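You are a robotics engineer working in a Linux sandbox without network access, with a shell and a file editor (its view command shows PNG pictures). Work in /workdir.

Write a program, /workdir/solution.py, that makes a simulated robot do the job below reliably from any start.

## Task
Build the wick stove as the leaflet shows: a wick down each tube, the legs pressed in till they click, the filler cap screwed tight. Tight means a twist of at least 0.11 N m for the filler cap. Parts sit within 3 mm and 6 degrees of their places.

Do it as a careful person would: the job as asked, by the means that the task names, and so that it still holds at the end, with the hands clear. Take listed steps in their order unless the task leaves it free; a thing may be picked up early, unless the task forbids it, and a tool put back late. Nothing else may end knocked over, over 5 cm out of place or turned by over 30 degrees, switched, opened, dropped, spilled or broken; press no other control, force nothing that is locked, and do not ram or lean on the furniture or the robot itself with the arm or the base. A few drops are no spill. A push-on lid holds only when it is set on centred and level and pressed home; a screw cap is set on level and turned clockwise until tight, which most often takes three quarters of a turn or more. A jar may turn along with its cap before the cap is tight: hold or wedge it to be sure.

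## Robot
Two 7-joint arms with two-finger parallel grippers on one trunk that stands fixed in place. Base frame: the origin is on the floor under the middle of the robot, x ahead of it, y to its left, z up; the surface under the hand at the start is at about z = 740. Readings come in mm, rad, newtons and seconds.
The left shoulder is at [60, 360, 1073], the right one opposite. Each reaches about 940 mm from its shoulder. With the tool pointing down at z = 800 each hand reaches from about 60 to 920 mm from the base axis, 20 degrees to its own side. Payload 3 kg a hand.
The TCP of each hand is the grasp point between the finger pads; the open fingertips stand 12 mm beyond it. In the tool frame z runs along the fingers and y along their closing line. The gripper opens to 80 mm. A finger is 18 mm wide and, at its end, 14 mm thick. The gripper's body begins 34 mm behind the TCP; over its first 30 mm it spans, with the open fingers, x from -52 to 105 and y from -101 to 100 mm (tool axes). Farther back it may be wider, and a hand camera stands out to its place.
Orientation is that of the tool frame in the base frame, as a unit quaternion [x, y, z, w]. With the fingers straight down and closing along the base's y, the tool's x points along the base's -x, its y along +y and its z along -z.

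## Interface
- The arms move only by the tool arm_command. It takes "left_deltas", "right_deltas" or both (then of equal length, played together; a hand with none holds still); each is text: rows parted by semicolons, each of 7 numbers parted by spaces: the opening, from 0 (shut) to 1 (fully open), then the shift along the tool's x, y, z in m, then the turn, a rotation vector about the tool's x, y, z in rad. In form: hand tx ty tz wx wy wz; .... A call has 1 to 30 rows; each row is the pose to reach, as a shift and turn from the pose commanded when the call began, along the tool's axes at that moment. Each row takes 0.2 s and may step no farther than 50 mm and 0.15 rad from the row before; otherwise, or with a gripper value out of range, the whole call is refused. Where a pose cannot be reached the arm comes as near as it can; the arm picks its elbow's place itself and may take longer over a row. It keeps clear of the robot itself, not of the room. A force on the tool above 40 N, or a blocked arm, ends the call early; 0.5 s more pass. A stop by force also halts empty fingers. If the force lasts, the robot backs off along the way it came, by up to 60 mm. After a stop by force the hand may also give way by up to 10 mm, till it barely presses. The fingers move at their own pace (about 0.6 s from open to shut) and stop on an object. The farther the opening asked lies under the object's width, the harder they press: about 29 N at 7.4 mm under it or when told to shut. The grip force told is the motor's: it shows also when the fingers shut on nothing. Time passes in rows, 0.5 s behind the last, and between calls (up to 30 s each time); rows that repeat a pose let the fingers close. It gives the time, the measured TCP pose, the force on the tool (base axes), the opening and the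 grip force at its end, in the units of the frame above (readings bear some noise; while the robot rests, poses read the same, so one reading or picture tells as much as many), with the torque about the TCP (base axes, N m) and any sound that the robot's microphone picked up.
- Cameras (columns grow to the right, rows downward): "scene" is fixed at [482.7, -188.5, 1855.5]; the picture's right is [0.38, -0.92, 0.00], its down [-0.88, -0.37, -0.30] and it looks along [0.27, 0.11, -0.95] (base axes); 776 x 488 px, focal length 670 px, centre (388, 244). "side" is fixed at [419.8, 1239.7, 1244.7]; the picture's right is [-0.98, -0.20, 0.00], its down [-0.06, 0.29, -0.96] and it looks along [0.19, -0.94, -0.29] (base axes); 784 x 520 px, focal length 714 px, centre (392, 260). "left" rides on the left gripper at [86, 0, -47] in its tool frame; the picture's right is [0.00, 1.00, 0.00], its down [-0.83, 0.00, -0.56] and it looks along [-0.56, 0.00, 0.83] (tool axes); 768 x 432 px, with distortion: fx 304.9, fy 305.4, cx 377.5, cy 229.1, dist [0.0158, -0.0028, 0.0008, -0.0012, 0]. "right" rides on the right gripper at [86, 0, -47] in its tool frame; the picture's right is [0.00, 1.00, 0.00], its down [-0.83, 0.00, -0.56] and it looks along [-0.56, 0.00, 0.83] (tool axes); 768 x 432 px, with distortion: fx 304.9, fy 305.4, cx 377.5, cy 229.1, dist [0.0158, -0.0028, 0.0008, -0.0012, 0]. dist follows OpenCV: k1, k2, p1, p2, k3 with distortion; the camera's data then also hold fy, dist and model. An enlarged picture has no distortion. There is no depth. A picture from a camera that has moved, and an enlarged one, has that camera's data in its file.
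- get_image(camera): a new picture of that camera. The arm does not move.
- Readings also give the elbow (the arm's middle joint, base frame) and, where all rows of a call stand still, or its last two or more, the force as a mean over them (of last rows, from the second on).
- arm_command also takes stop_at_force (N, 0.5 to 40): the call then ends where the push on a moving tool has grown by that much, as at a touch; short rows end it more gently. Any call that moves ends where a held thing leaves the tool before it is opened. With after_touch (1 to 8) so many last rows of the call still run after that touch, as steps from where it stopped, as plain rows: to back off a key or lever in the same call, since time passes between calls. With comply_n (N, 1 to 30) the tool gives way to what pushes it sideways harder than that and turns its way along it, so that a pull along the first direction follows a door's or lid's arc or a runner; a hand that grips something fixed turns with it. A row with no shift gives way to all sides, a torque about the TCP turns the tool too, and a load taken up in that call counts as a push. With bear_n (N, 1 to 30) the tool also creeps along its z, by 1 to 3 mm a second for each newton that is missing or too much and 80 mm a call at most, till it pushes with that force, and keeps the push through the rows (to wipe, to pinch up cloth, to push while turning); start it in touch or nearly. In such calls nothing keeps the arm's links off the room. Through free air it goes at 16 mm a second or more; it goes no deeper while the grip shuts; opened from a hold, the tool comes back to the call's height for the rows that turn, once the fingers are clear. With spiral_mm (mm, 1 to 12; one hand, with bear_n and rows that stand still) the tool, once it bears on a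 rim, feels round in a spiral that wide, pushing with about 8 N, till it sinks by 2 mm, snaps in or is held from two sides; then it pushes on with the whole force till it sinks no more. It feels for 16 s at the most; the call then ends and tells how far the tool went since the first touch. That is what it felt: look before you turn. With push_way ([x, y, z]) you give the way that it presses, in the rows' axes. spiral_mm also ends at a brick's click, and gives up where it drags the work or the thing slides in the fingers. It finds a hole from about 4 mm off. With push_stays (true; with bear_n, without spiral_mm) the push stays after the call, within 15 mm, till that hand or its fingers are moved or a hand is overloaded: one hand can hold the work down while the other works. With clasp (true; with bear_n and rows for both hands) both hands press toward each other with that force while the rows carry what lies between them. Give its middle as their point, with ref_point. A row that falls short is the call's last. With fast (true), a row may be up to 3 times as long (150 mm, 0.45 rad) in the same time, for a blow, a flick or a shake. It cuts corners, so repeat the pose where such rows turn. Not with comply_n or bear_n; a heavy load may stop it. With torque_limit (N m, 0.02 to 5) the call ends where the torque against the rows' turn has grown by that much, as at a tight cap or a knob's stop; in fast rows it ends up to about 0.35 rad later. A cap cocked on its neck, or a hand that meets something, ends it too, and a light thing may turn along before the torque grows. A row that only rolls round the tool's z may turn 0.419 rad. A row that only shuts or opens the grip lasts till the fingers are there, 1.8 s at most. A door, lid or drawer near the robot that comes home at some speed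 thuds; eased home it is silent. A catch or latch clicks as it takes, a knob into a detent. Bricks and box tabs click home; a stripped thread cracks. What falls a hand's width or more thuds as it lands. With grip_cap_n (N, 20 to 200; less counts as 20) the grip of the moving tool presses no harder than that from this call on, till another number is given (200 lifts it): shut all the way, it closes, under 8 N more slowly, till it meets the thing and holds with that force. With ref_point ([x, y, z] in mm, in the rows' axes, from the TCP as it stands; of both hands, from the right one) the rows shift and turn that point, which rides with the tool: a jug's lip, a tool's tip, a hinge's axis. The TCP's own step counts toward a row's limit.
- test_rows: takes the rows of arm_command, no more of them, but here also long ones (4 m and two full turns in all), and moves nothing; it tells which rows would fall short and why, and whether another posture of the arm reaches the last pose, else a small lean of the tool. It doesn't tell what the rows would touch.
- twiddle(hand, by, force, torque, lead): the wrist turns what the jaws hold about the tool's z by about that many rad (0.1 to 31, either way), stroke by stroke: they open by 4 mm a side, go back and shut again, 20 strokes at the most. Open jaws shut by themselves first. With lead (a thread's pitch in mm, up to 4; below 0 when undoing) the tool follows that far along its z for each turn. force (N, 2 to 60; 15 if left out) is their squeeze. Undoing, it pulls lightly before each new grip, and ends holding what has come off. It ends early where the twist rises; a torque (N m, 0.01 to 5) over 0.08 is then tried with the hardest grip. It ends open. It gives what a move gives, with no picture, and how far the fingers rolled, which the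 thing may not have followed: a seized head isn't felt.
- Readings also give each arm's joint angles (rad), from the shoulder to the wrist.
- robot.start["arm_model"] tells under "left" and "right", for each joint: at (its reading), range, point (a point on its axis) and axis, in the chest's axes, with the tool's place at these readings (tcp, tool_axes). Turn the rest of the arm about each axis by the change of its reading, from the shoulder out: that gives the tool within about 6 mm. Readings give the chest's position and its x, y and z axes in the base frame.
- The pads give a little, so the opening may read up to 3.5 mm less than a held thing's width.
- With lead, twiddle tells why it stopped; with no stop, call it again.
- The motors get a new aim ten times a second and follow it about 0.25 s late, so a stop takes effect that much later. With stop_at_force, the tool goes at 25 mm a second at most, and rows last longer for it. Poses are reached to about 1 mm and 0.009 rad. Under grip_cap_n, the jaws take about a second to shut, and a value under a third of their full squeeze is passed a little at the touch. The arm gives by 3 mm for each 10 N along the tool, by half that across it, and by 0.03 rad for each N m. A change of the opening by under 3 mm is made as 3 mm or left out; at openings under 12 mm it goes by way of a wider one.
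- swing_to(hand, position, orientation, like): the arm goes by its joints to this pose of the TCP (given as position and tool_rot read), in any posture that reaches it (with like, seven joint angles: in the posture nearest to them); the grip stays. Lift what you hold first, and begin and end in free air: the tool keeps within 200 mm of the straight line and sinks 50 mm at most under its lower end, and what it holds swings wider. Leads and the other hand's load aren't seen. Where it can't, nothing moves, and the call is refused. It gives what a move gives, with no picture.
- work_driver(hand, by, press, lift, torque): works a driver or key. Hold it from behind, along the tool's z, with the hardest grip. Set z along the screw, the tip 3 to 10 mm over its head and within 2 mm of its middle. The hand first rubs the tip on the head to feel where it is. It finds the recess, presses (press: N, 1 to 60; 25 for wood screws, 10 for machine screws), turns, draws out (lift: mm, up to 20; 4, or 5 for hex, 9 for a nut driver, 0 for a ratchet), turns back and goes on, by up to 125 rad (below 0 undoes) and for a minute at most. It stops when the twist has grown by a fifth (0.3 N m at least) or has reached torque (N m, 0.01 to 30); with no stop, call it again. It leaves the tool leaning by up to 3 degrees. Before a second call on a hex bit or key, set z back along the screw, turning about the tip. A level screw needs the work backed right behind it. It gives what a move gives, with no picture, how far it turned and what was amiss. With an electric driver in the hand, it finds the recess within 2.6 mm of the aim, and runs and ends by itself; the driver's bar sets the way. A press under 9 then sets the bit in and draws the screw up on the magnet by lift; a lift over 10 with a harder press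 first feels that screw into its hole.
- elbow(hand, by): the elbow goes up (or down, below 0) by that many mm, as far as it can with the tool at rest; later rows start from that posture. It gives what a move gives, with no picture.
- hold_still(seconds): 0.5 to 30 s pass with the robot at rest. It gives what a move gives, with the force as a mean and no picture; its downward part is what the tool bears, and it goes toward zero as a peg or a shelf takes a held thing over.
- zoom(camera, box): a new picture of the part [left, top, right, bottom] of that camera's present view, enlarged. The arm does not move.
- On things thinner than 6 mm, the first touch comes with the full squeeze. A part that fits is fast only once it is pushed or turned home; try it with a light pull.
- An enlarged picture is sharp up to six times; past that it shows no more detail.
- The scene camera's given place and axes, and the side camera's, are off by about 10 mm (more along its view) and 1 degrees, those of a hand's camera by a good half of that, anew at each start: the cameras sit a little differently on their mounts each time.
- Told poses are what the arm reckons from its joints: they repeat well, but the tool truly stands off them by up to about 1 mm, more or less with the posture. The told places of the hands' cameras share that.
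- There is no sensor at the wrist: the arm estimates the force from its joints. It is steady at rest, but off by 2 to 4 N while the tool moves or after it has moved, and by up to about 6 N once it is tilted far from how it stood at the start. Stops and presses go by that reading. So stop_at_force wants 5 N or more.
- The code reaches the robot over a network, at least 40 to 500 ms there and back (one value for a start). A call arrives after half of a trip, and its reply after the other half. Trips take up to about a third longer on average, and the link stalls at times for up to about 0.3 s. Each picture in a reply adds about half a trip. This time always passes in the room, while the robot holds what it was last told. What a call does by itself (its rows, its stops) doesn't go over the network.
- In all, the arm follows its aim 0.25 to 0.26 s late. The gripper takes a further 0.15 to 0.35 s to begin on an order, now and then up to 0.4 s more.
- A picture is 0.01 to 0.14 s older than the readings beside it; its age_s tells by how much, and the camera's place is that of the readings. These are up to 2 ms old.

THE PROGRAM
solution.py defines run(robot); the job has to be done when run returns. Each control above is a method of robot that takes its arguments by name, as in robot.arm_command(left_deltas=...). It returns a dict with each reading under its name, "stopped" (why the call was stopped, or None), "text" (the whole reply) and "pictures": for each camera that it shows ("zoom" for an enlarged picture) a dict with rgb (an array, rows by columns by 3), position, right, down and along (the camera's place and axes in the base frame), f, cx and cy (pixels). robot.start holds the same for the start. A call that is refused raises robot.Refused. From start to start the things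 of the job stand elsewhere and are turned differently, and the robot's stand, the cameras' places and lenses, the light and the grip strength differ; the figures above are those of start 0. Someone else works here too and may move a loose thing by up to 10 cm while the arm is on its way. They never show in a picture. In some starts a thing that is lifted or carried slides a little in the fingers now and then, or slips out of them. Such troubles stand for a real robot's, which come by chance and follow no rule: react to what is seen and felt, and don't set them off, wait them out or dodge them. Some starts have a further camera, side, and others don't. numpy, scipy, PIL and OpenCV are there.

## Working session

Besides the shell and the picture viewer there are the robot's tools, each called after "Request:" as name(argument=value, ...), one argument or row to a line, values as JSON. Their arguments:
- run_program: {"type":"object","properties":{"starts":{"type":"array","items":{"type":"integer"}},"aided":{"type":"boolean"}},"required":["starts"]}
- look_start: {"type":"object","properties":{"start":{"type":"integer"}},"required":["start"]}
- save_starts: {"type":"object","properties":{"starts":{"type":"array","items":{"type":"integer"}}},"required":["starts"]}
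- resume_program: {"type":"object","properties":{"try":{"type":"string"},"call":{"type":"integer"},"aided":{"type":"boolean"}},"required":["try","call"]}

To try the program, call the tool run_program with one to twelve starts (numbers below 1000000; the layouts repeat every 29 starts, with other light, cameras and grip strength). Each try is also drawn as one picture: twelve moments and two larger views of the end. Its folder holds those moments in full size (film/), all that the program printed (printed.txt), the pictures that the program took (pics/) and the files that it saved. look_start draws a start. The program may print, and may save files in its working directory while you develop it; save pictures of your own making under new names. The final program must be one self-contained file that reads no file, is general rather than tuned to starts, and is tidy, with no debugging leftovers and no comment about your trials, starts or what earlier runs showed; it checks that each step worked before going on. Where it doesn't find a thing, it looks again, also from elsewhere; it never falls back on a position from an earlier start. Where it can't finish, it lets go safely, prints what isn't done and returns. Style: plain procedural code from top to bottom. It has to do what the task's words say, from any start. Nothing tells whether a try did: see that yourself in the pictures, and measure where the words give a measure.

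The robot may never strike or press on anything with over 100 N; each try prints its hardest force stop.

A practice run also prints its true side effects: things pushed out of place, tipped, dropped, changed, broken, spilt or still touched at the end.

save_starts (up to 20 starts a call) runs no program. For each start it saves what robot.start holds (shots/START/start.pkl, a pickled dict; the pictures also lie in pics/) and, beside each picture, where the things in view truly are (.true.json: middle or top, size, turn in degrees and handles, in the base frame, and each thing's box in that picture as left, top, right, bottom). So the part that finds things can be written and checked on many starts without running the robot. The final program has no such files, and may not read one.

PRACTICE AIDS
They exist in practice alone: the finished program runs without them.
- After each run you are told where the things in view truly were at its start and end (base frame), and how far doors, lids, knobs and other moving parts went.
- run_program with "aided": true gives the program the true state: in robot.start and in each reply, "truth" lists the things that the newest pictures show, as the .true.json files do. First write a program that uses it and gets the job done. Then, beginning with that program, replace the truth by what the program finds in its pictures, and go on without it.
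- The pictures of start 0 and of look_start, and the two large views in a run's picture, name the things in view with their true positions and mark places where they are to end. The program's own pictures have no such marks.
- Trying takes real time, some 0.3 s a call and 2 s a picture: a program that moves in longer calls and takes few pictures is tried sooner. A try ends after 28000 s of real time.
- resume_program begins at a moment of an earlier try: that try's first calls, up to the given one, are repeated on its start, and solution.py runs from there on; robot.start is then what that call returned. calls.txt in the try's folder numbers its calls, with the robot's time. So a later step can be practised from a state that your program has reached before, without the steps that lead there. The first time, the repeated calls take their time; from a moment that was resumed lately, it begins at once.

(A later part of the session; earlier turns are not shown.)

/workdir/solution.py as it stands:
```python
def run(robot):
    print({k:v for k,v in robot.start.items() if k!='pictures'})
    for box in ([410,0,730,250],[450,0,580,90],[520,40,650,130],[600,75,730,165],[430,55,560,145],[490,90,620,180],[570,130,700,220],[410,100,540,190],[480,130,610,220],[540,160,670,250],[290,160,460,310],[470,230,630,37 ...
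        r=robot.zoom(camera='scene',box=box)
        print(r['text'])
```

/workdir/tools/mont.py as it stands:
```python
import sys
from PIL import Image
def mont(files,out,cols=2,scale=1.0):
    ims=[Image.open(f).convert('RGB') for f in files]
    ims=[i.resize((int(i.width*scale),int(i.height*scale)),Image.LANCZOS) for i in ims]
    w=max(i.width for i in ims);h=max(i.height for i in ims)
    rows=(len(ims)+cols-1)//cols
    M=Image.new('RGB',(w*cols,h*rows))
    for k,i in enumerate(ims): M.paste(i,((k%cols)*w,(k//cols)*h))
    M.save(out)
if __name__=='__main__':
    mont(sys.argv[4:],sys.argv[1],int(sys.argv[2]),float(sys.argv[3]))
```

View /workdir/tmp/a.png

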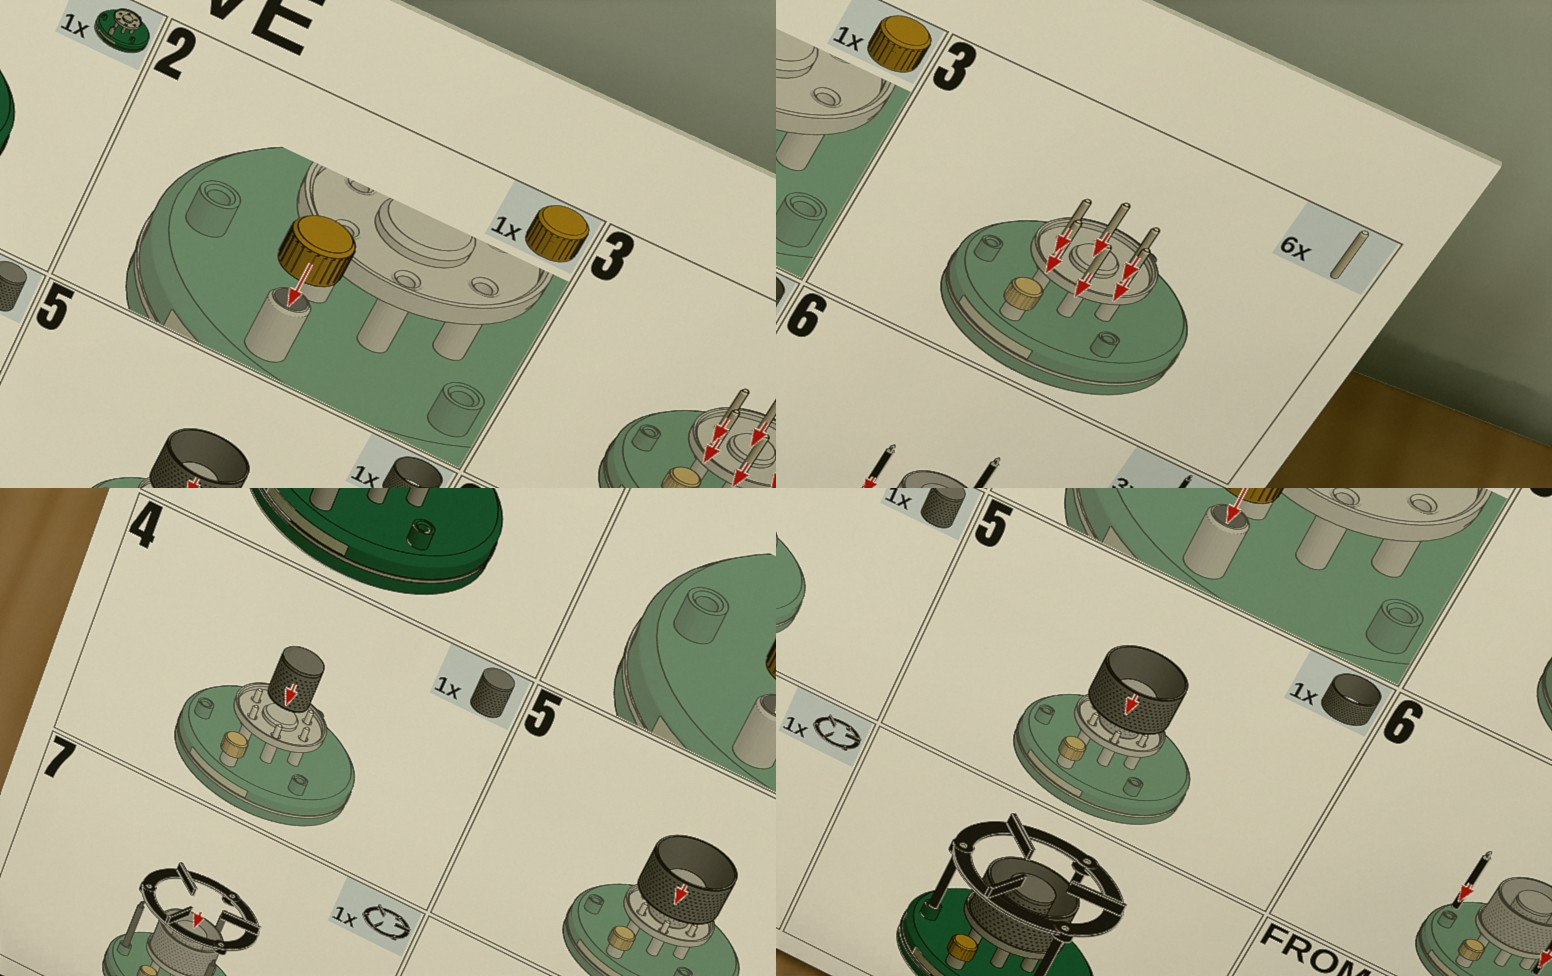

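View /workdir/tmp/b.png

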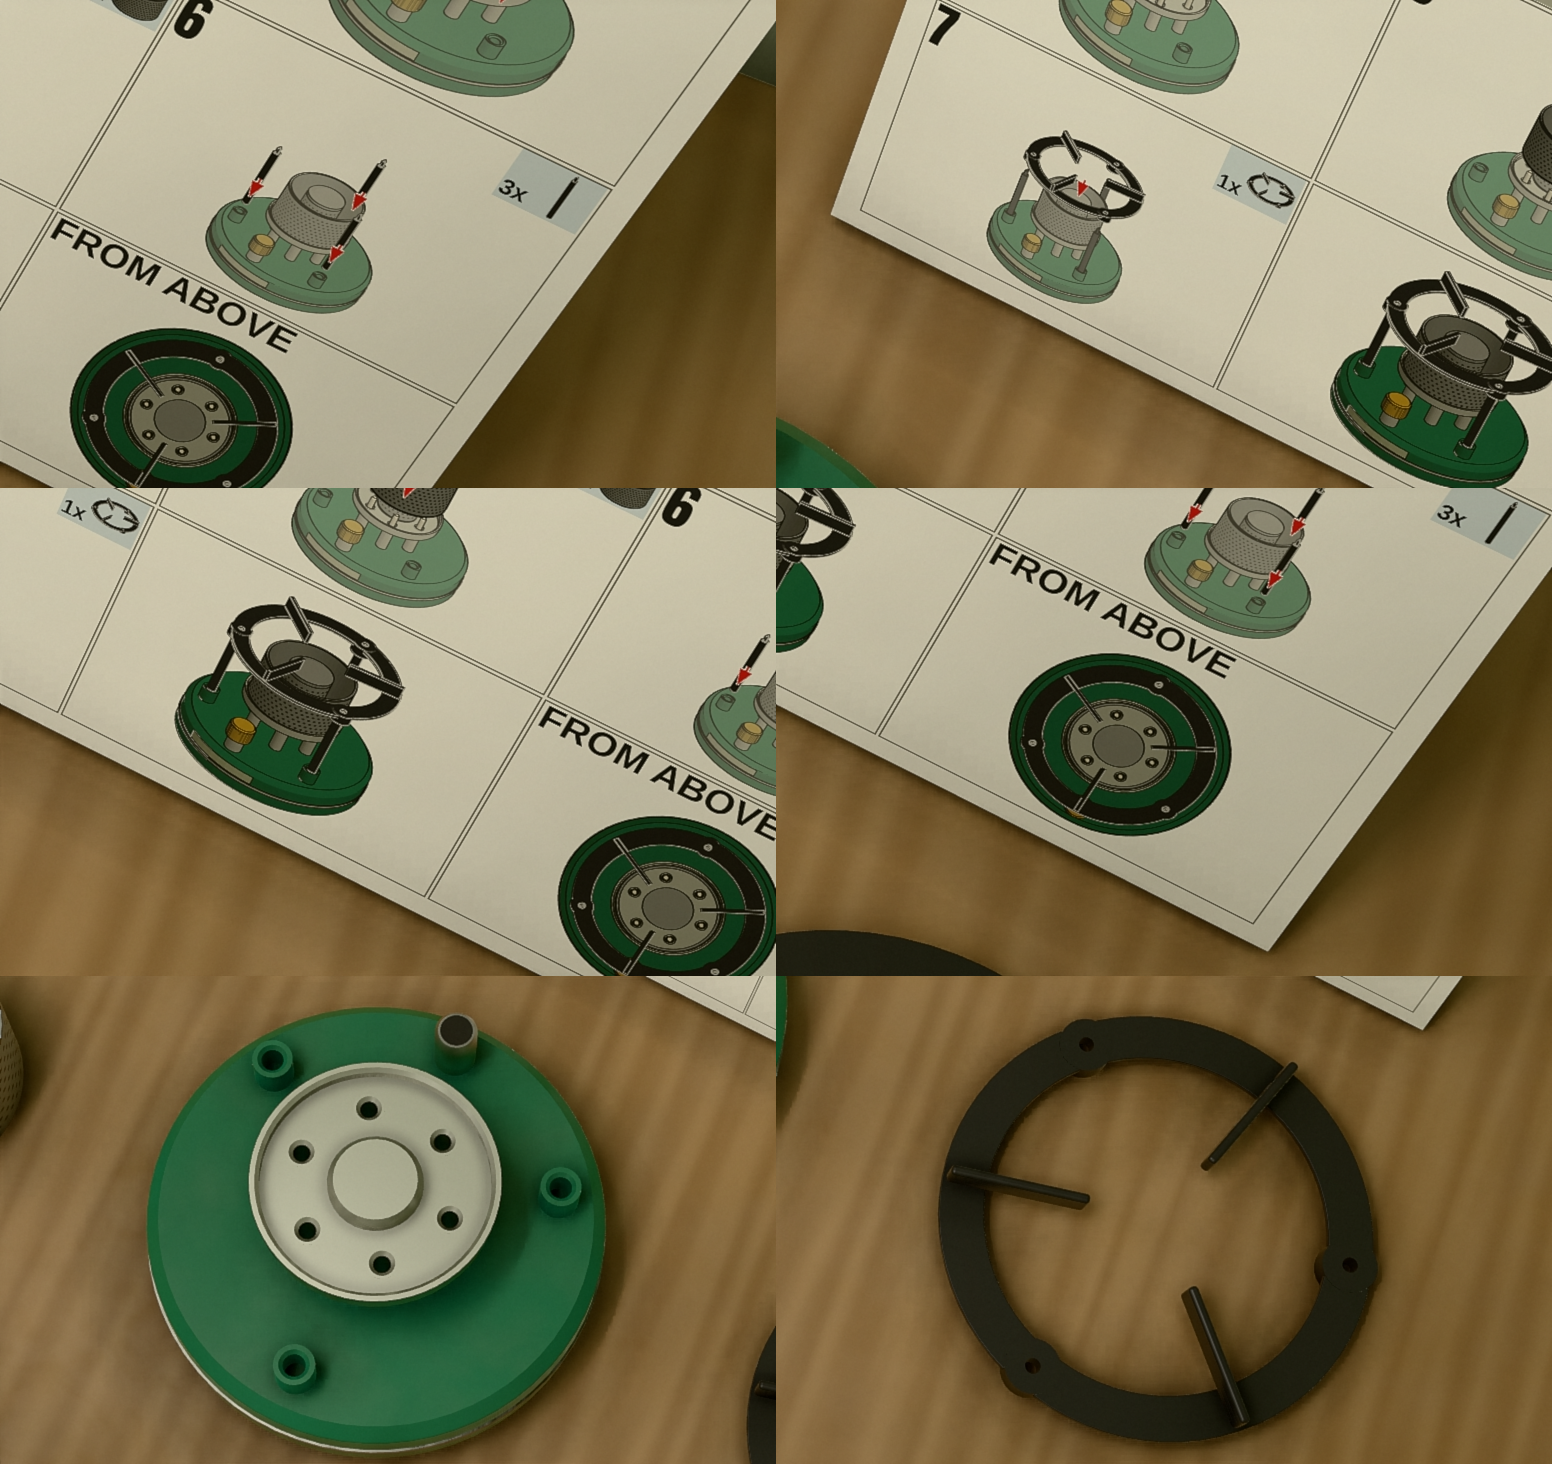

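```bash
cd /workdir; python3 tools/mont.py tmp/a.png 3 0.85 $(for i in 1 2 3 4 5 6 7 8 9; do echo shots/$i/pics/000_scene.png; done); python3 tools/mont.py tmp/b.png 3 0.85 $(for i in 10 11 12 13 14; do echo shots/$i/pics/000_scene.png; done); python3 - <<'E'
import json,pickle
for s in range(15):
    st=pickle.load(open(f'shots/{s}/start.pkl','rb'))
    print(s,list(st['pictures']),st['left_position'],st['right_position'],[ (k,st['pictures']['scene'][k]) for k in ('position','f')],st['pictures']['scene']['rgb'].shape, st['pictures']['left']['rgb'].shape,st['pictures']['left']['f'],st['pictures']['left'].get('dist'),st['pictures']['left'].get('model'),st['chest position'])
    T=json.load(open(f'shots/{s}/pics/000_scene.true.json'))['things']
    seen=set()
    o=[]
    for t in T:
        if t['name'] in seen: continue
        seen.add(t['name'])
        n=sum(u['name']==t['name'] for u in T)
        o.append(f"{t['name'][:9]}x{n} {[int(v) for v in t['centre'][:2]]} {[int(v) for v in t['size']]} y{int(t['yaw'])}")
    print('    ',T[0]['foot_top_z'],'; '.join(o))
E
```

```text
0 ['scene', 'right', 'left', 'side'] [516.4, 160.0, 1039.8] [534.1, -243.7, 1030.0] [('position', array([ 482.7, -188.5, 1855.5])), ('f', 670.4)] (488, 776, 3) (432, 768, 3) 304.9 [ 0.0158 -0.0028  0.0008 -0.0012  0.    ] radial [0.1, 0.1, 1073.0]
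     [740.0, 844.0] stove tanx1 [806, -32] [238, 238, 104] y89; cotton wix6 [576, 244] [8, 8, 63] y-85; small burx1 [826, 436] [56, 56, 72] y176; large burx1 [790, 237] [114, 114, 70] y21; pan ringx1 [828, -352] [212, 213, 31] y-169; filler cax1 [581, 3] [32, 32, 22] y15; stove legx3 [610, -65] [11, 11, 131] y-97; wick blocx1 [599, 206] [124, 80, 26] y-85; leg blockx1 [605, -110] [140, 56, 30] y-97
1 ['scene', 'right', 'left', 'side'] [600.3, 199.0, 1086.8] [513.6, -279.1, 1002.1] [('position', array([ 509.2, -242.8, 1871.2])), ('f', 668.0)] (488, 776, 3) (432, 768, 3) 304.9 [ 0.0158 -0.0028  0.0008 -0.0012  0.    ] radial [0.1, 0.1, 1073.0]
     [740.0, 844.0] stove tanx1 [793, -55] [238, 238, 104] y-92; cotton wix6 [631, 194] [8, 8, 63] y-76; small burx1 [659, 377] [56, 56, 72] y88; large burx1 [797, 173] [114, 114, 70] y-81; pan ringx1 [797, -365] [212, 213, 31] y-73; filler cax1 [602, 32] [32, 32, 22] y-156; stove legx3 [604, -275] [11, 11, 131] y-83; leg blockx1 [610, -320] [140, 56, 30] y-83; wick blocx1 [660, 160] [124, 80, 26] y-76
2 ['scene', 'right', 'left', 'side'] [570.7, 252.9, 1074.8] [539.5, -300.6, 1074.0] [('position', array([ 489.8, -302.3, 1894.2])), ('f', 609.1)] (488, 776, 3) (432, 768, 3) 304.9 [ 0.0158 -0.0028  0.0008 -0.0012  0.    ] radial [0.1, -0.0, 1073.0]
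     [740.0, 844.0] stove tanx1 [821, -12] [238, 238, 104] y-98; cotton wix6 [575, 209] [8, 8, 63] y-93; small burx1 [700, 451] [56, 56, 72] y-32; large burx1 [830, 232] [114, 114, 70] y-124; pan ringx1 [811, -387] [212, 213, 31] y147; filler cax1 [591, -392] [32, 32, 22] y2; stove legx3 [618, -178] [11, 11, 131] y-94; wick blocx1 [593, 168] [124, 80, 26] y-93; leg blockx1 [615, -223] [140, 56, 30] y-94
3 ['scene', 'right', 'left', 'side'] [469.9, 225.0, 1025.2] [465.5, -220.0, 1087.8] [('position', array([ 332.1,  -37.3, 1789.8])), ('f', 670.4)] (488, 776, 3) (432, 768, 3) 304.9 [ 0.0158 -0.0028  0.0008 -0.0012  0.    ] radial [0.1, 0.1, 1073.0]
     [740.0, 844.0] stove tanx1 [797, 23] [238, 238, 104] y-86; cotton wix6 [610, 293] [8, 8, 63] y-95; small burx1 [714, 389] [56, 56, 72] y152; large burx1 [882, 277] [114, 114, 70] y16; pan ringx1 [789, -265] [212, 213, 31] y166; filler cax1 [603, 96] [32, 32, 22] y116; stove legx3 [603, -110] [11, 11, 131] y-92; wick blocx1 [627, 251] [124, 80, 26] y-95; leg blockx1 [601, -155] [140, 56, 30] y-92
4 ['scene', 'right', 'left', 'side'] [502.6, 126.8, 1012.9] [455.5, -310.4, 1090.1] [('position', array([ 531.1, -153.7, 1904.9])), ('f', 647.1)] (488, 776, 3) (432, 768, 3) 304.9 [ 0.0158 -0.0028  0.0008 -0.0012  0.    ] radial [-0.0, 0.2, 1072.9]
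     [740.0, 844.0] stove tanx1 [795, -43] [238, 238, 104] y-18; cotton wix6 [632, 245] [8, 8, 63] y-63; small burx1 [771, 405] [56, 56, 72] y21; large burx1 [910, 224] [114, 114, 70] y-103; pan ringx1 [817, -448] [212, 213, 31] y3; filler cax1 [576, 36] [32, 32, 22] y41; stove legx3 [648, -281] [11, 11, 131] y-113; wick blocx1 [668, 219] [124, 80, 26] y-63; leg blockx1 [630, -322] [140, 56, 30] y-113
5 ['scene', 'right', 'left', 'side'] [510.2, 220.3, 1082.4] [560.7, -148.2, 1002.3] [('position', array([ 842.9,  142.1, 1855.2])), ('f', 487.7)] (488, 776, 3) (432, 768, 3) 304.9 [ 0.0158 -0.0028  0.0008 -0.0012  0.    ] radial [-0.2, -0.2, 1073.0]
     [740.0, 844.0] stove tanx1 [823, 47] [238, 238, 104] y-91; cotton wix6 [597, 332] [8, 8, 63] y-104; small burx1 [633, 408] [56, 56, 72] y98; large burx1 [908, 258] [114, 114, 70] y-69; pan ringx1 [794, -297] [212, 213, 31] y6; filler cax1 [615, 95] [32, 32, 22] y129; stove legx3 [620, -60] [11, 11, 131] y-87; leg blockx1 [622, -105] [140, 56, 30] y-87; wick blocx1 [606, 288] [124, 80, 26] y-104
6 ['scene', 'right', 'left', 'side'] [578.3, 323.6, 1052.1] [642.7, -220.2, 1072.5] [('position', array([ 376.9,  -11.5, 1891.3])), ('f', 574.4)] (488, 776, 3) (432, 768, 3) 304.9 [ 0.0158 -0.0028  0.0008 -0.0012  0.    ] radial [0.1, 0.1, 1073.0]
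     [740.0, 844.0] stove tanx1 [779, 65] [238, 238, 104] y-92; cotton wix6 [574, 328] [8, 8, 63] y-93; small burx1 [898, 300] [56, 56, 72] y144; large burx1 [771, 416] [114, 114, 70] y-8; pan ringx1 [808, -213] [212, 213, 31] y5; filler cax1 [547, -161] [32, 32, 22] y5; stove legx3 [612, -136] [11, 11, 131] y-88; wick blocx1 [591, 287] [124, 80, 26] y-93; leg blockx1 [613, -181] [140, 56, 30] y-88
7 ['scene', 'right', 'left', 'side'] [618.8, 277.8, 1032.7] [638.3, -221.1, 1084.6] [('position', array([ 354.4, -128.4, 1799.9])), ('f', 670.4)] (488, 776, 3) (432, 768, 3) 304.9 [ 0.0158 -0.0028  0.0008 -0.0012  0.    ] radial [-0.1, 0.1, 1073.1]
     [740.0, 844.0] stove tanx1 [824, 74] [238, 238, 104] y-97; cotton wix6 [646, 381] [8, 8, 63] y-95; small burx1 [766, 355] [56, 56, 72] y164; large burx1 [911, 340] [114, 114, 70] y-120; pan ringx1 [815, -239] [212, 213, 31] y64; filler cax1 [621, 138] [32, 32, 22] y159; stove legx3 [617, -16] [11, 11, 131] y-91; wick blocx1 [662, 339] [124, 80, 26] y-95; leg blockx1 [616, -61] [140, 56, 30] y-91
8 ['scene', 'right', 'left', 'side'] [494.2, 251.8, 1016.2] [531.0, -235.3, 1022.8] [('position', array([ 473.7,  240.6, 1858. ])), ('f', 528.2)] (488, 776, 3) (432, 768, 3) 304.9 [ 0.0158 -0.0028  0.0008 -0.0012  0.    ] radial [-0.0, 0.1, 1072.9]
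     [740.0, 844.0] stove tanx1 [796, 69] [238, 238, 104] y-98; cotton wix6 [698, 342] [8, 8, 63] y-94; small burx1 [703, 449] [56, 56, 72] y174; large burx1 [942, 330] [114, 114, 70] y179; pan ringx1 [827, -246] [212, 213, 31] y-55; filler cax1 [592, 357] [32, 32, 22] y-98; stove legx3 [611, -186] [11, 11, 131] y-92; leg blockx1 [609, -231] [140, 56, 30] y-92; wick blocx1 [715, 301] [124, 80, 26] y-94
9 ['scene', 'right', 'left', 'side'] [508.4, 250.7, 1107.4] [653.2, -236.5, 1102.2] [('position', array([ 522.7,   82.9, 1896.5])), ('f', 576.5)] (488, 776, 3) (432, 768, 3) 304.9 [ 0.0158 -0.0028  0.0008 -0.0012  0.    ] radial [-0.1, -0.2, 1073.2]
     [740.0, 844.0] stove tanx1 [805, 71] [238, 238, 104] y-80; cotton wix6 [677, 335] [8, 8, 63] y-91; small burx1 [624, 428] [56, 56, 72] y-8; large burx1 [924, 309] [114, 114, 70] y-12; pan ringx1 [847, -273] [212, 213, 31] y75; filler cax1 [734, -108] [32, 32, 22] y102; stove legx3 [608, -163] [11, 11, 131] y-106; leg blockx1 [596, -206] [140, 56, 30] y-106; wick blocx1 [696, 294] [124, 80, 26] y-91
10 ['scene', 'right', 'left', 'side'] [575.0, 233.9, 1015.4] [539.0, -182.4, 1024.5] [('position', array([ 546.1, -174.1, 1862.2])), ('f', 670.4)] (488, 776, 3) (432, 768, 3) 304.9 [ 0.0158 -0.0028  0.0008 -0.0012  0.    ] radial [-0.2, 0.0, 1073.1]
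     [740.0, 844.0] stove tanx1 [771, 2] [238, 238, 104] y-79; cotton wix6 [701, 284] [8, 8, 63] y-93; small burx1 [656, 371] [56, 56, 72] y-80; large burx1 [917, 240] [114, 114, 70] y99; pan ringx1 [877, -316] [212, 213, 31] y89; filler cax1 [683, -252] [32, 32, 22] y-81; stove legx3 [604, -198] [11, 11, 131] y-90; leg blockx1 [604, -243] [140, 56, 30] y-90; wick blocx1 [719, 243] [124, 80, 26] y-93
11 ['scene', 'right', 'left', 'side'] [576.1, 264.6, 1015.0] [563.4, -200.0, 1066.8] [('position', array([ 743.6, -173.9, 1974.9])), ('f', 436.7)] (488, 776, 3) (432, 768, 3) 304.9 [ 0.0158 -0.0028  0.0008 -0.0012  0.    ] radial [0.1, -0.2, 1072.8]
     [740.0, 844.0] stove tanx1 [829, -11] [238, 238, 104] y163; cotton wix6 [591, 303] [8, 8, 63] y-85; small burx1 [874, 423] [56, 56, 72] y42; large burx1 [798, 259] [114, 114, 70] y-57; pan ringx1 [800, -327] [212, 213, 31] y-85; filler cax1 [568, -1] [32, 32, 22] y172; stove legx3 [630, -214] [11, 11, 131] y-103; wick blocx1 [614, 265] [124, 80, 26] y-85; leg blockx1 [620, -258] [140, 56, 30] y-103
12 ['scene', 'right', 'left', 'side'] [605.1, 295.0, 1007.9] [523.2, -145.6, 1052.0] [('position', array([ 539.4, -214.5, 1835.6])), ('f', 637.9)] (488, 776, 3) (432, 768, 3) 304.9 [ 0.0158 -0.0028  0.0008 -0.0012  0.    ] radial [-0.0, 0.1, 1073.0]
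     [740.0, 844.0] stove tanx1 [701, 100] [238, 238, 104] y180; cotton wix6 [654, 390] [8, 8, 63] y-83; small burx1 [733, 467] [56, 56, 72] y84; large burx1 [896, 334] [114, 114, 70] y-82; pan ringx1 [804, -222] [212, 213, 31] y-61; filler cax1 [581, 322] [32, 32, 22] y-103; stove legx3 [593, -118] [11, 11, 131] y-95; wick blocx1 [679, 353] [124, 80, 26] y-83; leg blockx1 [589, -162] [140, 56, 30] y-95
13 ['scene', 'right', 'left', 'side'] [635.5, 156.7, 1007.5] [469.4, -317.8, 1049.1] [('position', array([ 473.3, -316.8, 1861.7])), ('f', 606.4)] (488, 776, 3) (432, 768, 3) 304.9 [ 0.0158 -0.0028  0.0008 -0.0012  0.    ] radial [0.1, -0.1, 1073.1]
     [740.0, 844.0] stove tanx1 [802, -90] [238, 238, 104] y-105; cotton wix6 [621, 207] [8, 8, 63] y-90; small burx1 [749, 195] [56, 56, 72] y9; large burx1 [907, 161] [114, 114, 70] y-151; pan ringx1 [813, -437] [212, 213, 31] y-143; filler cax1 [608, -59] [32, 32, 22] y-39; stove legx3 [602, -231] [11, 11, 131] y-85; wick blocx1 [641, 167] [124, 80, 26] y-90; leg blockx1 [606, -276] [140, 56, 30] y-85
14 ['scene', 'right', 'left', 'side'] [602.4, 175.5, 1107.9] [539.9, -235.3, 1074.7] [('position', array([ 616.6,   99.3, 1915.4])), ('f', 609.1)] (488, 776, 3) (432, 768, 3) 304.9 [ 0.0158 -0.0028  0.0008 -0.0012  0.    ] radial [-0.1, 0.1, 1073.1]
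     [740.0, 844.0] stove tanx1 [837, -42] [238, 238, 104] y-6; cotton wix6 [700, 224] [8, 8, 63] y-89; small burx1 [704, 386] [56, 56, 72] y-5; large burx1 [869, 368] [114, 114, 70] y21; pan ringx1 [839, -304] [212, 213, 31] y-176; filler cax1 [560, -6] [32, 32, 22] y99; stove legx3 [592, -155] [11, 11, 131] y-75; leg blockx1 [604, -198] [140, 56, 30] y-75; wick blocx1 [721, 185] [124, 80, 26] y-89
```

View /workdir/tmp/a.png

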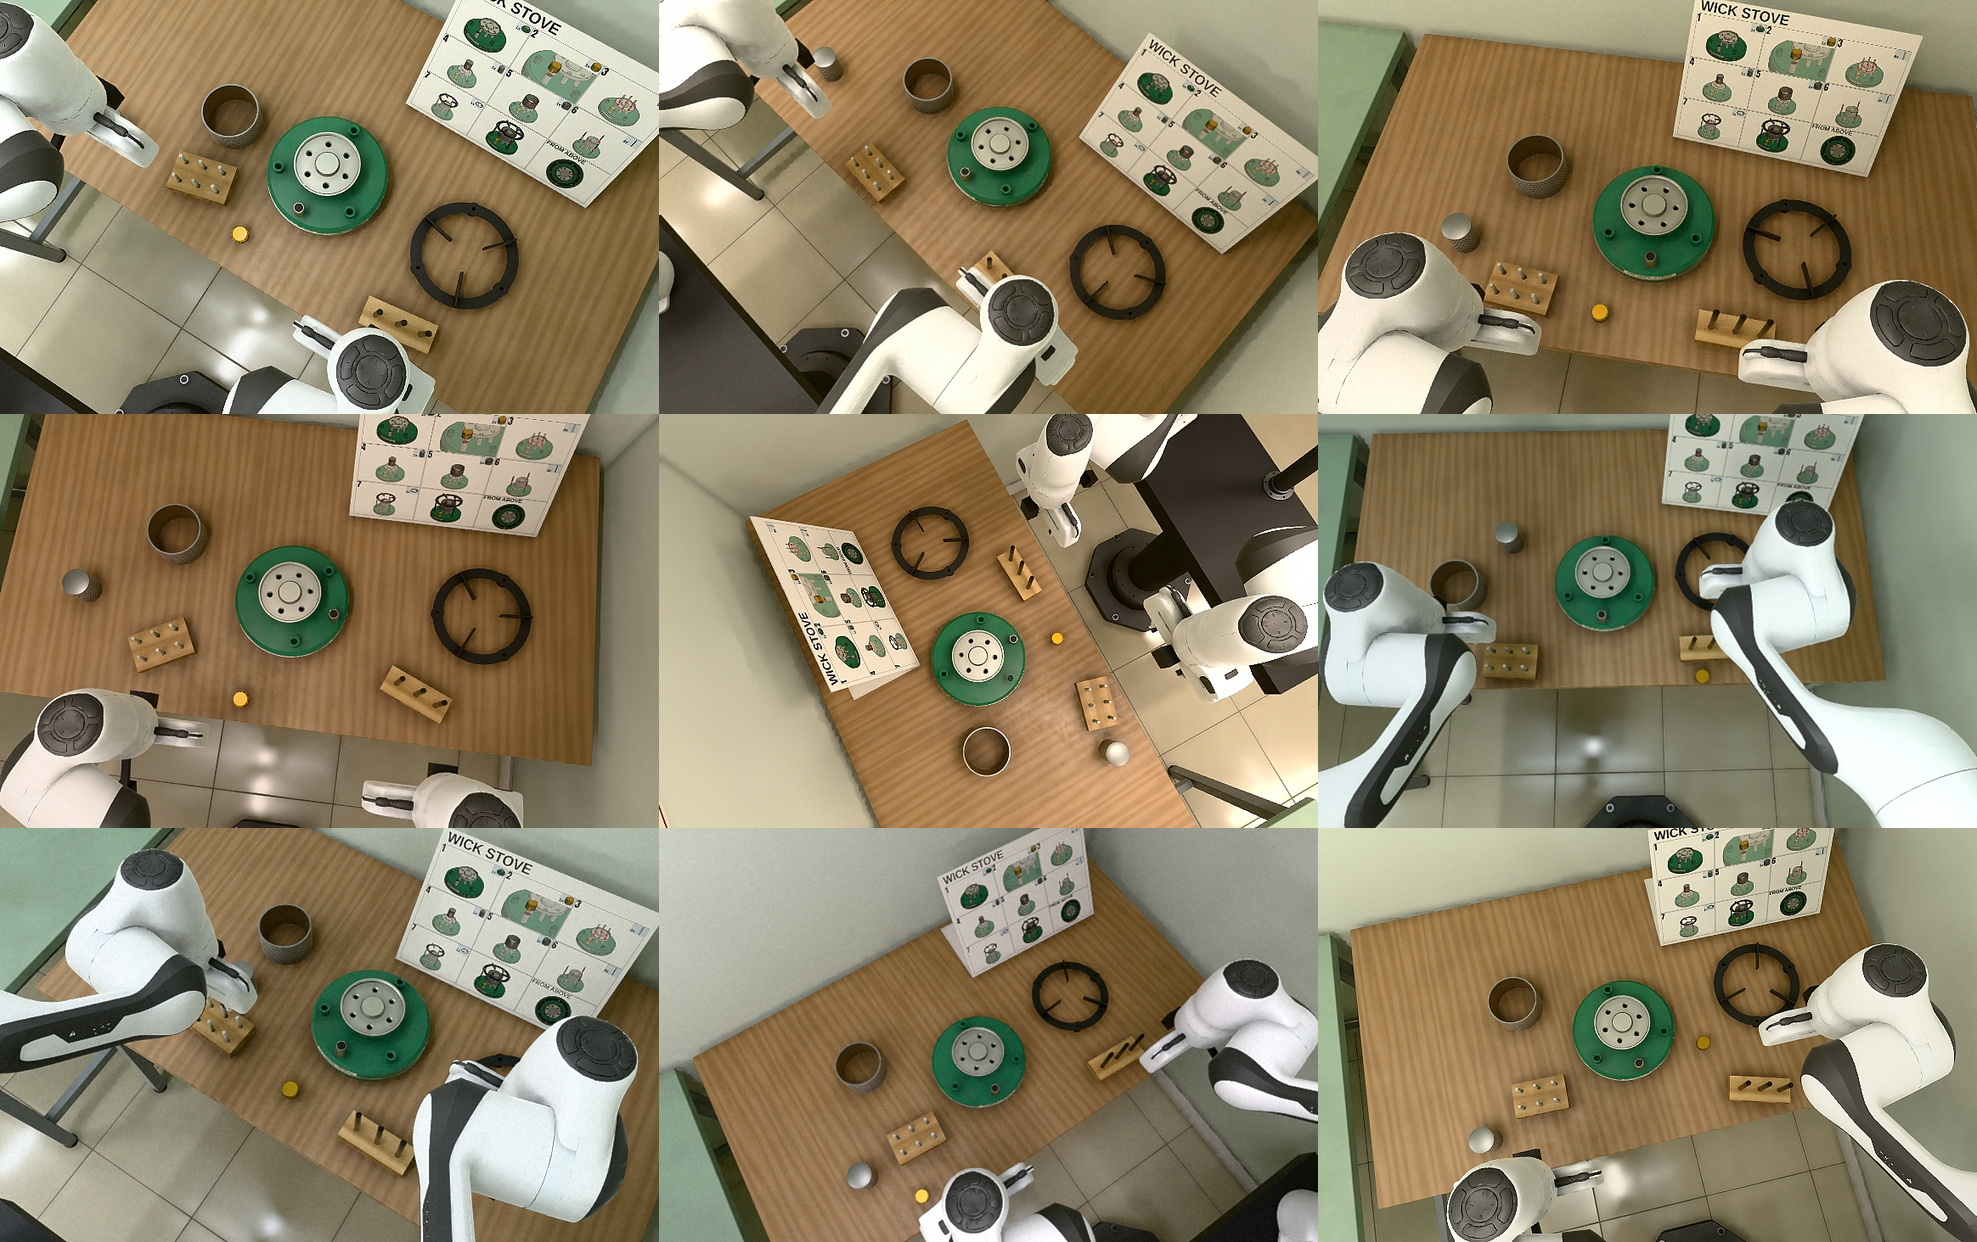

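View /workdir/tmp/b.png

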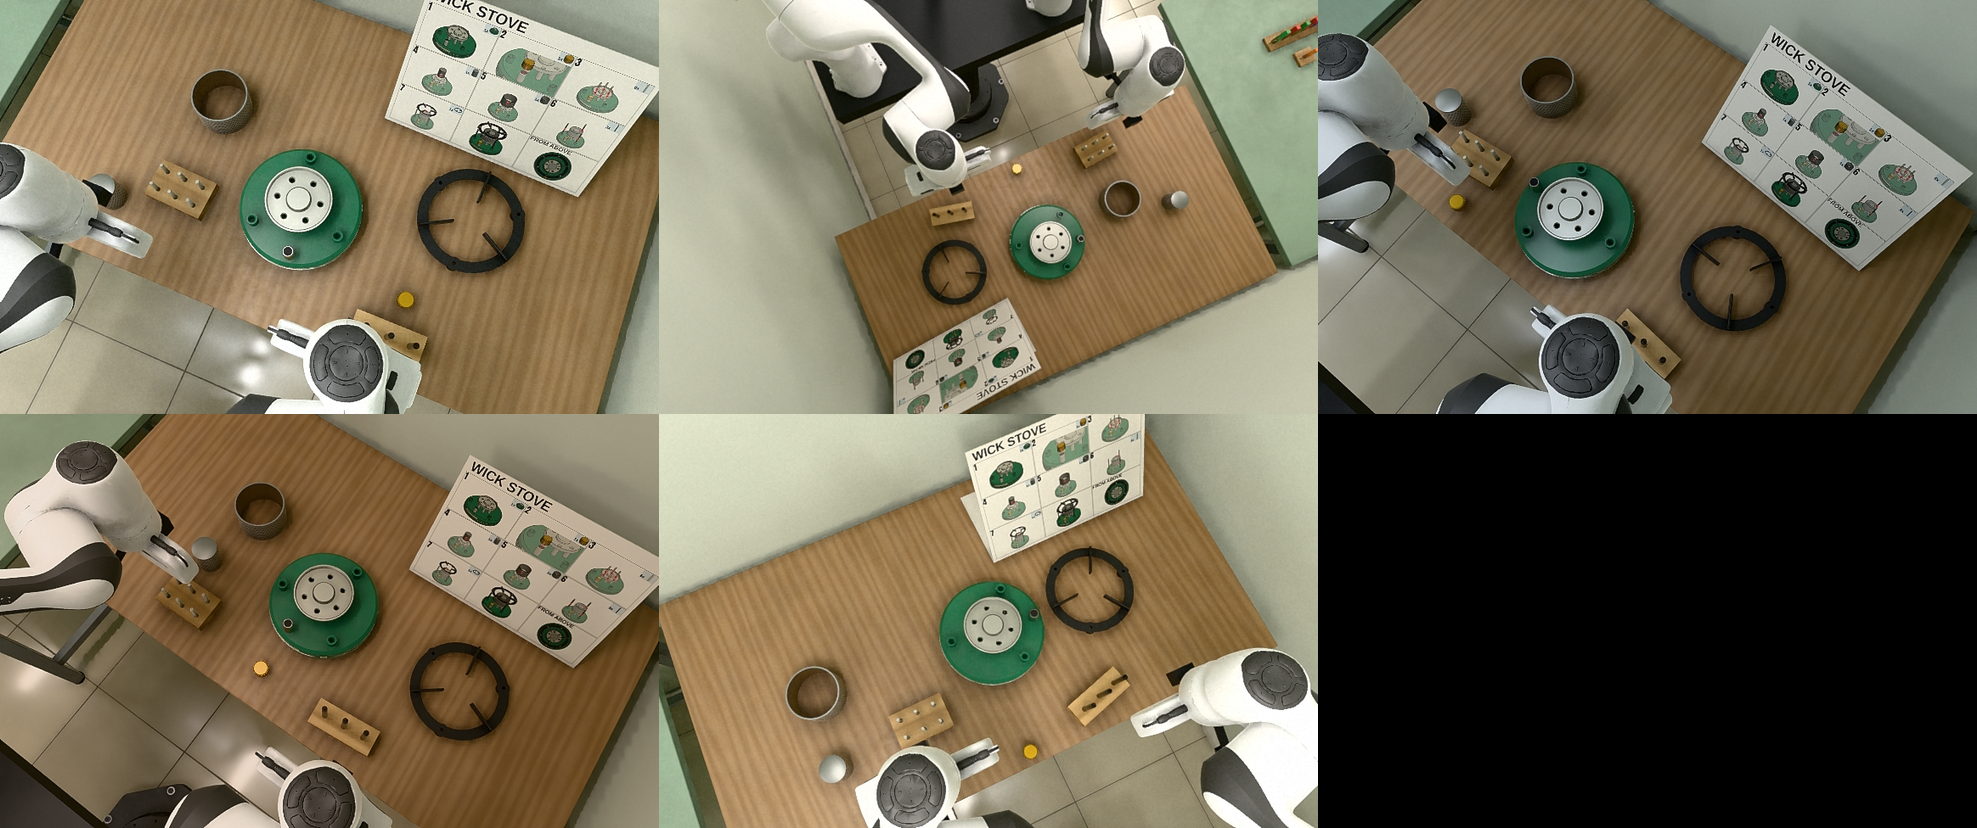

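```bash
cd /workdir; mkdir -p dev; cat > dev/lib0.py <<'E'
import json
import numpy as np
from scipy.spatial.transform import Rotation as Rot
SH={'left':np.array([60.,360.,1073.]),'right':np.array([60.,-360.,1073.])}
R0=np.diag([-1.,1.,-1.])
FLIP={'left':-np.pi,'right':np.pi}
S={}
LOG=[]
def Rz(a): return Rot.from_rotvec([0,0,a]).as_matrix()
def Ry(a): return Rot.from_rotvec([0,a,0]).as_matrix()
def init(robot):
    S['robot']=robot; S['r']=dict(robot.start); S['grip']={h:(1.0 if robot.start[h+'_grasp_force']<5 and robot.start[h+'_width']>78 else (0.0 if robot.start[h+'_grasp_force']>5 else robot.start[h+'_width']/80)) for h in SH}
def call(name,**k):
    r=getattr(S['robot'],name)(**k)
    S['r'].update(r)
    if r.get('pictures'):
        LOG.append({'name':name,'cams':list(r['pictures']),'cam':k.get('camera'),**{kk:S['r'][kk] for kk in ('left_position','left_tool_rot','right_position','right_tool_rot')},'truth':r.get('truth')})
        json.dump(LOG,open('log.json','w'))
    return r
def pose(h):
    return np.array(S['r'][h+'_position'],float),Rot.from_quat(S['r'][h+'_tool_rot']).as_matrix()
def azim(h,p): return np.arctan2(p[1]-SH[h][1],p[0]-SH[h][0])
def ori(h,p,tilt=0.,roll=None):
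    if roll is None: roll=FLIP[h]
    return Rz(azim(h,p))@Ry(-np.radians(tilt))@Rz(roll)@R0
def split(h,p,R):
    z=R[:,2]; ax=np.cross([0,0,-1.],z); s=np.linalg.norm(ax)
    lean=ax/s*np.arctan2(s,-z[2]) if s>1e-9 else np.zeros(3)
    M=Rot.from_rotvec(-lean).as_matrix()@R@R0
    roll=np.arctan2(M[1,0],M[0,0])-azim(h,p)
    mid=np.sign(FLIP[h])*np.pi/4
    return lean,(roll-mid+np.pi)%(2*np.pi)-np.pi+mid+azim(h,p)
def show(h,tag=''):
    r=S['r']
    print(tag,'t',r['t'],'p',r[h+'_position'],'F',r[h+'_ft_force'],'M',r[h+'_moment'],'w',r[h+'_width'],'g',r[h+'_grasp_force'],'q',r[h+'_joint angles'],'stop',r['stopped'])
def move(h,p,R=None,grip=None,step=40.,turn=0.14,hold=0,quiet=False,**k):
    p0,Ra=pose(h); p=np.array(p,float)
    if R is None: R=Ra
    if grip is not None: S['grip'][h]=grip
    l0,y0=split(h,p0,Ra); l1,y1=split(h,p,R)
    n=int(max(1,np.ceil(np.linalg.norm(p-p0)/step),np.ceil((np.hypot(np.linalg.norm(l1-l0),y1-y0)*1.1)/turn)))
    m=min(n,30-hold)
    rows=[]
    for i in range(1,m+1):
        s=i/n
        Ri=Rot.from_rotvec(l0+s*(l1-l0)).as_matrix()@Rz(y0+s*(y1-y0))@R0
        d=Ra.T@(s*(p-p0))/1000; w=Rot.from_matrix(Ra.T@Ri).as_rotvec()
        rows.append(' '.join('%.6f'%v for v in [S['grip'][h],*d,*w]))
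    rows+=[rows[-1]]*hold
    r=call('arm_command',**{h+'_deltas':';'.join(rows)},**k)
    if m<n and not r['stopped']: return move(h,p,R,grip,step,turn,hold,quiet,**k)
    p1,R1=pose(h)
    if not quiet: show(h,'move %s err %s %.4f'%(h,np.round(p1-p,1),Rot.from_matrix(R1.T@R).magnitude()))
    return r
def jaws(h,mm,**k):
    S['grip'][h]=mm/80
    r=call('arm_command',**{h+'_deltas':'%.4f 0 0 0 0 0 0;%.4f 0 0 0 0 0 0'%(mm/80,mm/80)},**k)
    show(h,'jaws %s'%mm)
    return r
def truth(name,r=None):
    return [t for t in (r or S['robot'].start)['truth'] if t['name']==name]
def project(h,P):
    p,R=pose(h)
    q=R.T@(np.array(P,float)-p)-np.array([86.,0,-47.])
    c=np.array([q[1],-.827*q[0]-.562*q[2],-.562*q[0]+.827*q[2]])
    return np.array([377.5+305*c[0]/c[2],229.1+305*c[1]/c[2]]),c[2]
def zoom_at(h,P,rad):
    (u,v),d=project(h,P); s=rad*305/d
    box=[int(max(0,u-s)),int(max(0,v-s)),int(min(768,u+s)),int(min(432,v+s))]
    r=call('zoom',camera=h,box=box); print('zoom',box,r['text'])
    return r
def zoom_fixed(cam,P,rad):
    c=S['robot'].start['pictures'].get(cam) or S[cam]
    q=np.array(P,float)-c['position']; d=q@c['along']
    u=c['cx']+c['f']*(q@c['right'])/d; v=c['cy']+c['f']*(q@c['down'])/d; s=rad*c['f']/d
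    H,W=c['rgb'].shape[:2]
    return call('zoom',camera=cam,box=[int(max(0,u-s)),int(max(0,v-s)),int(min(W,u+s)),int(min(H,v+s))])
E
cat > dev/e1.py <<'E'
def run(robot):
    init(robot)
    zoom_fixed('side',np.array(robot.start['left_position'])+[-20,0,60],110)
    T=np.array(truth('stove tank')[0]['centre']); T[2]=836
    h='left'
    def view(h,P,dist,tilt,roll=None,rad=100):
        R=ori(h,P,tilt,roll)
        along=R@np.array([-.562,0,.827])
        p=P-along*dist-R@np.array([86.,0,-47.])
        r=move(h,p,R)
        return zoom_at(h,P,rad)
    r=move(h,[600,200,1050],ori(h,[600,200,0],30)); print(r['text'],list(r))
    view(h,T,230,45,rad=130)
    r=call('get_image',camera=h); print(r['text'],list(r))
    view(h,T,180,50,rad=70)
    zoom_fixed('side',pose(h)[0]+[-20,0,0],150)
    W=np.array(truth('wick block')[0]['centre']); W[2]=809
    move(h,[600,200,1000],ori(h,[600,200,0],30))
    view(h,W,170,30,rad=70)
    view(h,W,170,10,rad=70)
    move(h,[600,200,1050],ori(h,[600,200,0],0,0.))
    view(h,T,230,0,0.,rad=130)
    view(h,T,230,0,-1.2,rad=130)
    view(h,T,230,0,1.0,rad=130)
    view(h,T,260,25,0.,rad=100)
    move(h,[500,400,1050],ori(h,[500,400,0],0,0.))
    zoom_fixed('side',T-[0,0,40],90)
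    h='right'
    L=np.array(truth('leg block')[0]['centre']); L[2]=850
    zoom_fixed('side',L-[0,0,40],80)
    view(h,L,200,0,0.,rad=80)
    G=np.array(truth('pan ring')[0]['centre'])
    view(h,G,260,0,0.,rad=120)
    view(h,G,240,25,0.,rad=80)
    move(h,[600,-300,1050],ori(h,[600,-300,0],0,0.))
    move(h,[600,-300,1050],ori(h,[600,-300,0],30))
    view(h,L,200,30,rad=80)
    view(h,G,270,40,rad=120)
    move(h,[600,-300,1050],ori(h,[600,-300,0],30))
    zoom_fixed('side',G,80)
E
cat dev/lib0.py dev/e1.py > solution.py
```

```text
(no output)
```

Request:
run_program(
  starts=[0],
  aided=true,
)

```text
start 0: the program ran to its end; ended at 54 s after 39 calls; force stops 0; side effects: none; picture: runs/003_start0/film.png
truly, at the start (base frame, mm): stove tank middle [806.0, -32.0, 792.0], turned 89.0 degrees; cotton wick middle [576.0, 244.0, 777.0], turned -85.0 degrees; cotton wick middle [616.0, 247.0, 777.0], turned -85.0 degrees; cotton wick middle [580.0, 204.0, 777.0], turned -85.0 degrees; cotton wick middle [619.0, 208.0, 777.0], turned -85.0 degrees; cotton wick middle [583.0, 164.0, 777.0], turned -85.0 degrees; cotton wick middle [623.0, 168.0, 777.0], turned -85.0 degrees; small burner sleeve middle [826.0, 436.0, 776.0], turned 176.0 degrees; large burner sleeve middle [790.0, 237.0, 775.0], turned 21.0 degrees; pan ring middle [828.0, -352.0, 755.0], turned -169.0 degrees; filler cap middle [581.0, 3.0, 751.0], turned 15.0 degrees; stove leg middle [610.0, -65.0, 811.0], turned -97.0 degrees; stove leg middle [605.0, -110.0, 811.0], turned -97.0 degrees; stove leg middle [599.0, -154.0, 811.0], turned -97.0 degrees; wick block middle [599.0, 206.0, 753.0], turned -85.0 degrees; leg block middle [605.0, -110.0, 755.0], turned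 -97.0 degrees
truly, at the end (base frame, mm): stove tank middle [806.0, -32.0, 792.0], turned 89.0 degrees; cotton wick middle [576.0, 244.0, 777.0], turned -85.0 degrees; cotton wick middle [616.0, 247.0, 777.0], turned -85.0 degrees; cotton wick middle [580.0, 204.0, 777.0], turned -85.0 degrees; cotton wick middle [619.0, 208.0, 777.0], turned -85.0 degrees; cotton wick middle [583.0, 164.0, 777.0], turned -85.0 degrees; cotton wick middle [623.0, 168.0, 777.0], turned -85.0 degrees; small burner sleeve middle [826.0, 436.0, 776.0], turned 176.0 degrees; large burner sleeve middle [790.0, 237.0, 775.0], turned 21.0 degrees; pan ring middle [828.0, -352.0, 755.0], turned -169.0 degrees; filler cap middle [581.0, 3.0, 751.0], turned 15.0 degrees; stove leg middle [610.0, -65.0, 811.0], turned -97.0 degrees; stove leg middle [605.0, -110.0, 811.0], turned -97.0 degrees; stove leg middle [599.0, -154.0, 811.0], turned -97.0 degrees; leg block middle [605.0, -110.0, 755.0], turned -97.0 degrees; wick block middle [599.0, 206.0, 753.0], turned -85.0 degrees
4] F [1.2, 0.4, 0.0] M [-0.02, -0.01, -0.19] w 79.9 g 0.1 q [0.51, 1.133, -0.079, 0.517, 0.075, 1.497, 0.045] stop None
zoom [206, 59, 550, 403] 1.27 times; it has an f, cx and cy of its own
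move left err [-0.1  0.9  0.8] 0.0024 t 30.1 p [694.8, 27.3, 963.7] F [2.3, -1.2, -0.8] M [0.13, 0.12, -0.29] w 79.9 g 0.1 q [0.517, 0.463, -0.035, 1.871, 0.033, 0.372, -0.024] stop None
zoom [259, 111, 493, 345] 1.87 times; it has an f, cx and cy of its own
move left err [ 0.9 -0.6 -0.3] 0.0048 t 33.1 p [500.9, 399.4, 1049.7] F [-1.2, -0.8, -1.4] M [0.12, -0.35, -0.17] w 79.9 g 0.1 q [0.161, -0.3, -0.241, 2.445, -0.08, 0.988, 0.061] stop None
move right err [-0.2  0.3  0.4] 0.0045 t 35.0 p [580.8, -120.7, 968.8] F [-1.5, 0.7, 1.9] M [0.02, -0.08, 0.07] w 79.9 g 0.1 q [0.241, 0.199, 0.197, 2.096, -0.058, 0.848, 0.042] stop None
zoom [255, 106, 499, 350] 1.79 times; it has an f, cx and cy of its own
move right err [ 0.5 -0.2 -1.1] 0.0091 t 37.5 p [768.4, -352.8, 921.9] F [-1.1, 0.7, 2.3] M [-0.07, 0.03, 0.11] w 79.9 g 0.1 q [0.003, 0.651, 0.007, 1.51, 0.0, 0.988, -0.007] stop None
zoom [235, 89, 517, 371] 1.55 times; it has an f, cx and cy of its own
move right err [ 0.   0.4 -0.1] 0.0103 t 39.1 p [719.7, -352.7, 871.5] F [-1.2, -0.8, 2.6] M [0.24, 0.08, 0.02] w 79.9 g 0.1 q [0.012, 0.506, -0.002, 2.103, -0.005, 0.089, 0.009] stop None
zoom [275, 125, 479, 329] 2.14 times; it has an f, cx and cy of its own
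move right err [0.6 0.6 0.6] 0.0048 t 41.3 p [600.6, -299.4, 1050.6] F [-0.9, 0.0, 2.2] M [0.3, 0.06, -0.14] w 79.9 g 0.0 q [0.08, 0.012, 0.031, 2.108, -0.002, 1.026, 0.003] stop None
move right err [ 0.5  0.3 -0.7] 0.0073 t 47.2 p [600.5, -299.7, 1049.3] F [-1.1, 1.1, 1.0] M [0.0, 0.01, -0.06] w 79.9 g 0.0 q [0.264, -0.152, -0.159, 2.506, -0.068, 0.262, -3.1] stop None
move right err [ 0.6 -0.4  0.7] 0.0067 t 48.8 p [572.6, -125.6, 966.4] F [-0.8, -1.0, 0.8] M [0.06, 0.08, 0.23] w 79.9 g 0.1 q [0.449, 0.082, -0.023, 2.492, -0.019, 0.042, -3.119] stop None
zoom [254, 108, 497, 351] 1.80 times; it has an f, cx and cy of its own
move right err [ 0.3  0.2 -0.6] 0.0078 t 51.3 p [765.3, -352.5, 931.7] F [-1.6, 0.2, 1.6] M [0.03, 0.17, 0.02] w 79.9 g 0.1 q [0.009, 0.504, 0.005, 2.053, 0.01, -0.108, -3.156] stop None
zoom [241, 91, 513, 364] 1.60 times; it has an f, cx and cy of its own
move right err [-0.5  0.4 -0.2] 0.0032 t 53.6 p [599.5, -299.6, 1049.8] F [-1.8, 0.0, 0.8] M [0.16, -0.03, -0.03] w 79.9 g 0.1 q [0.195, -0.154, -0.087, 2.51, -0.047, 0.26, -3.103] stop None
```

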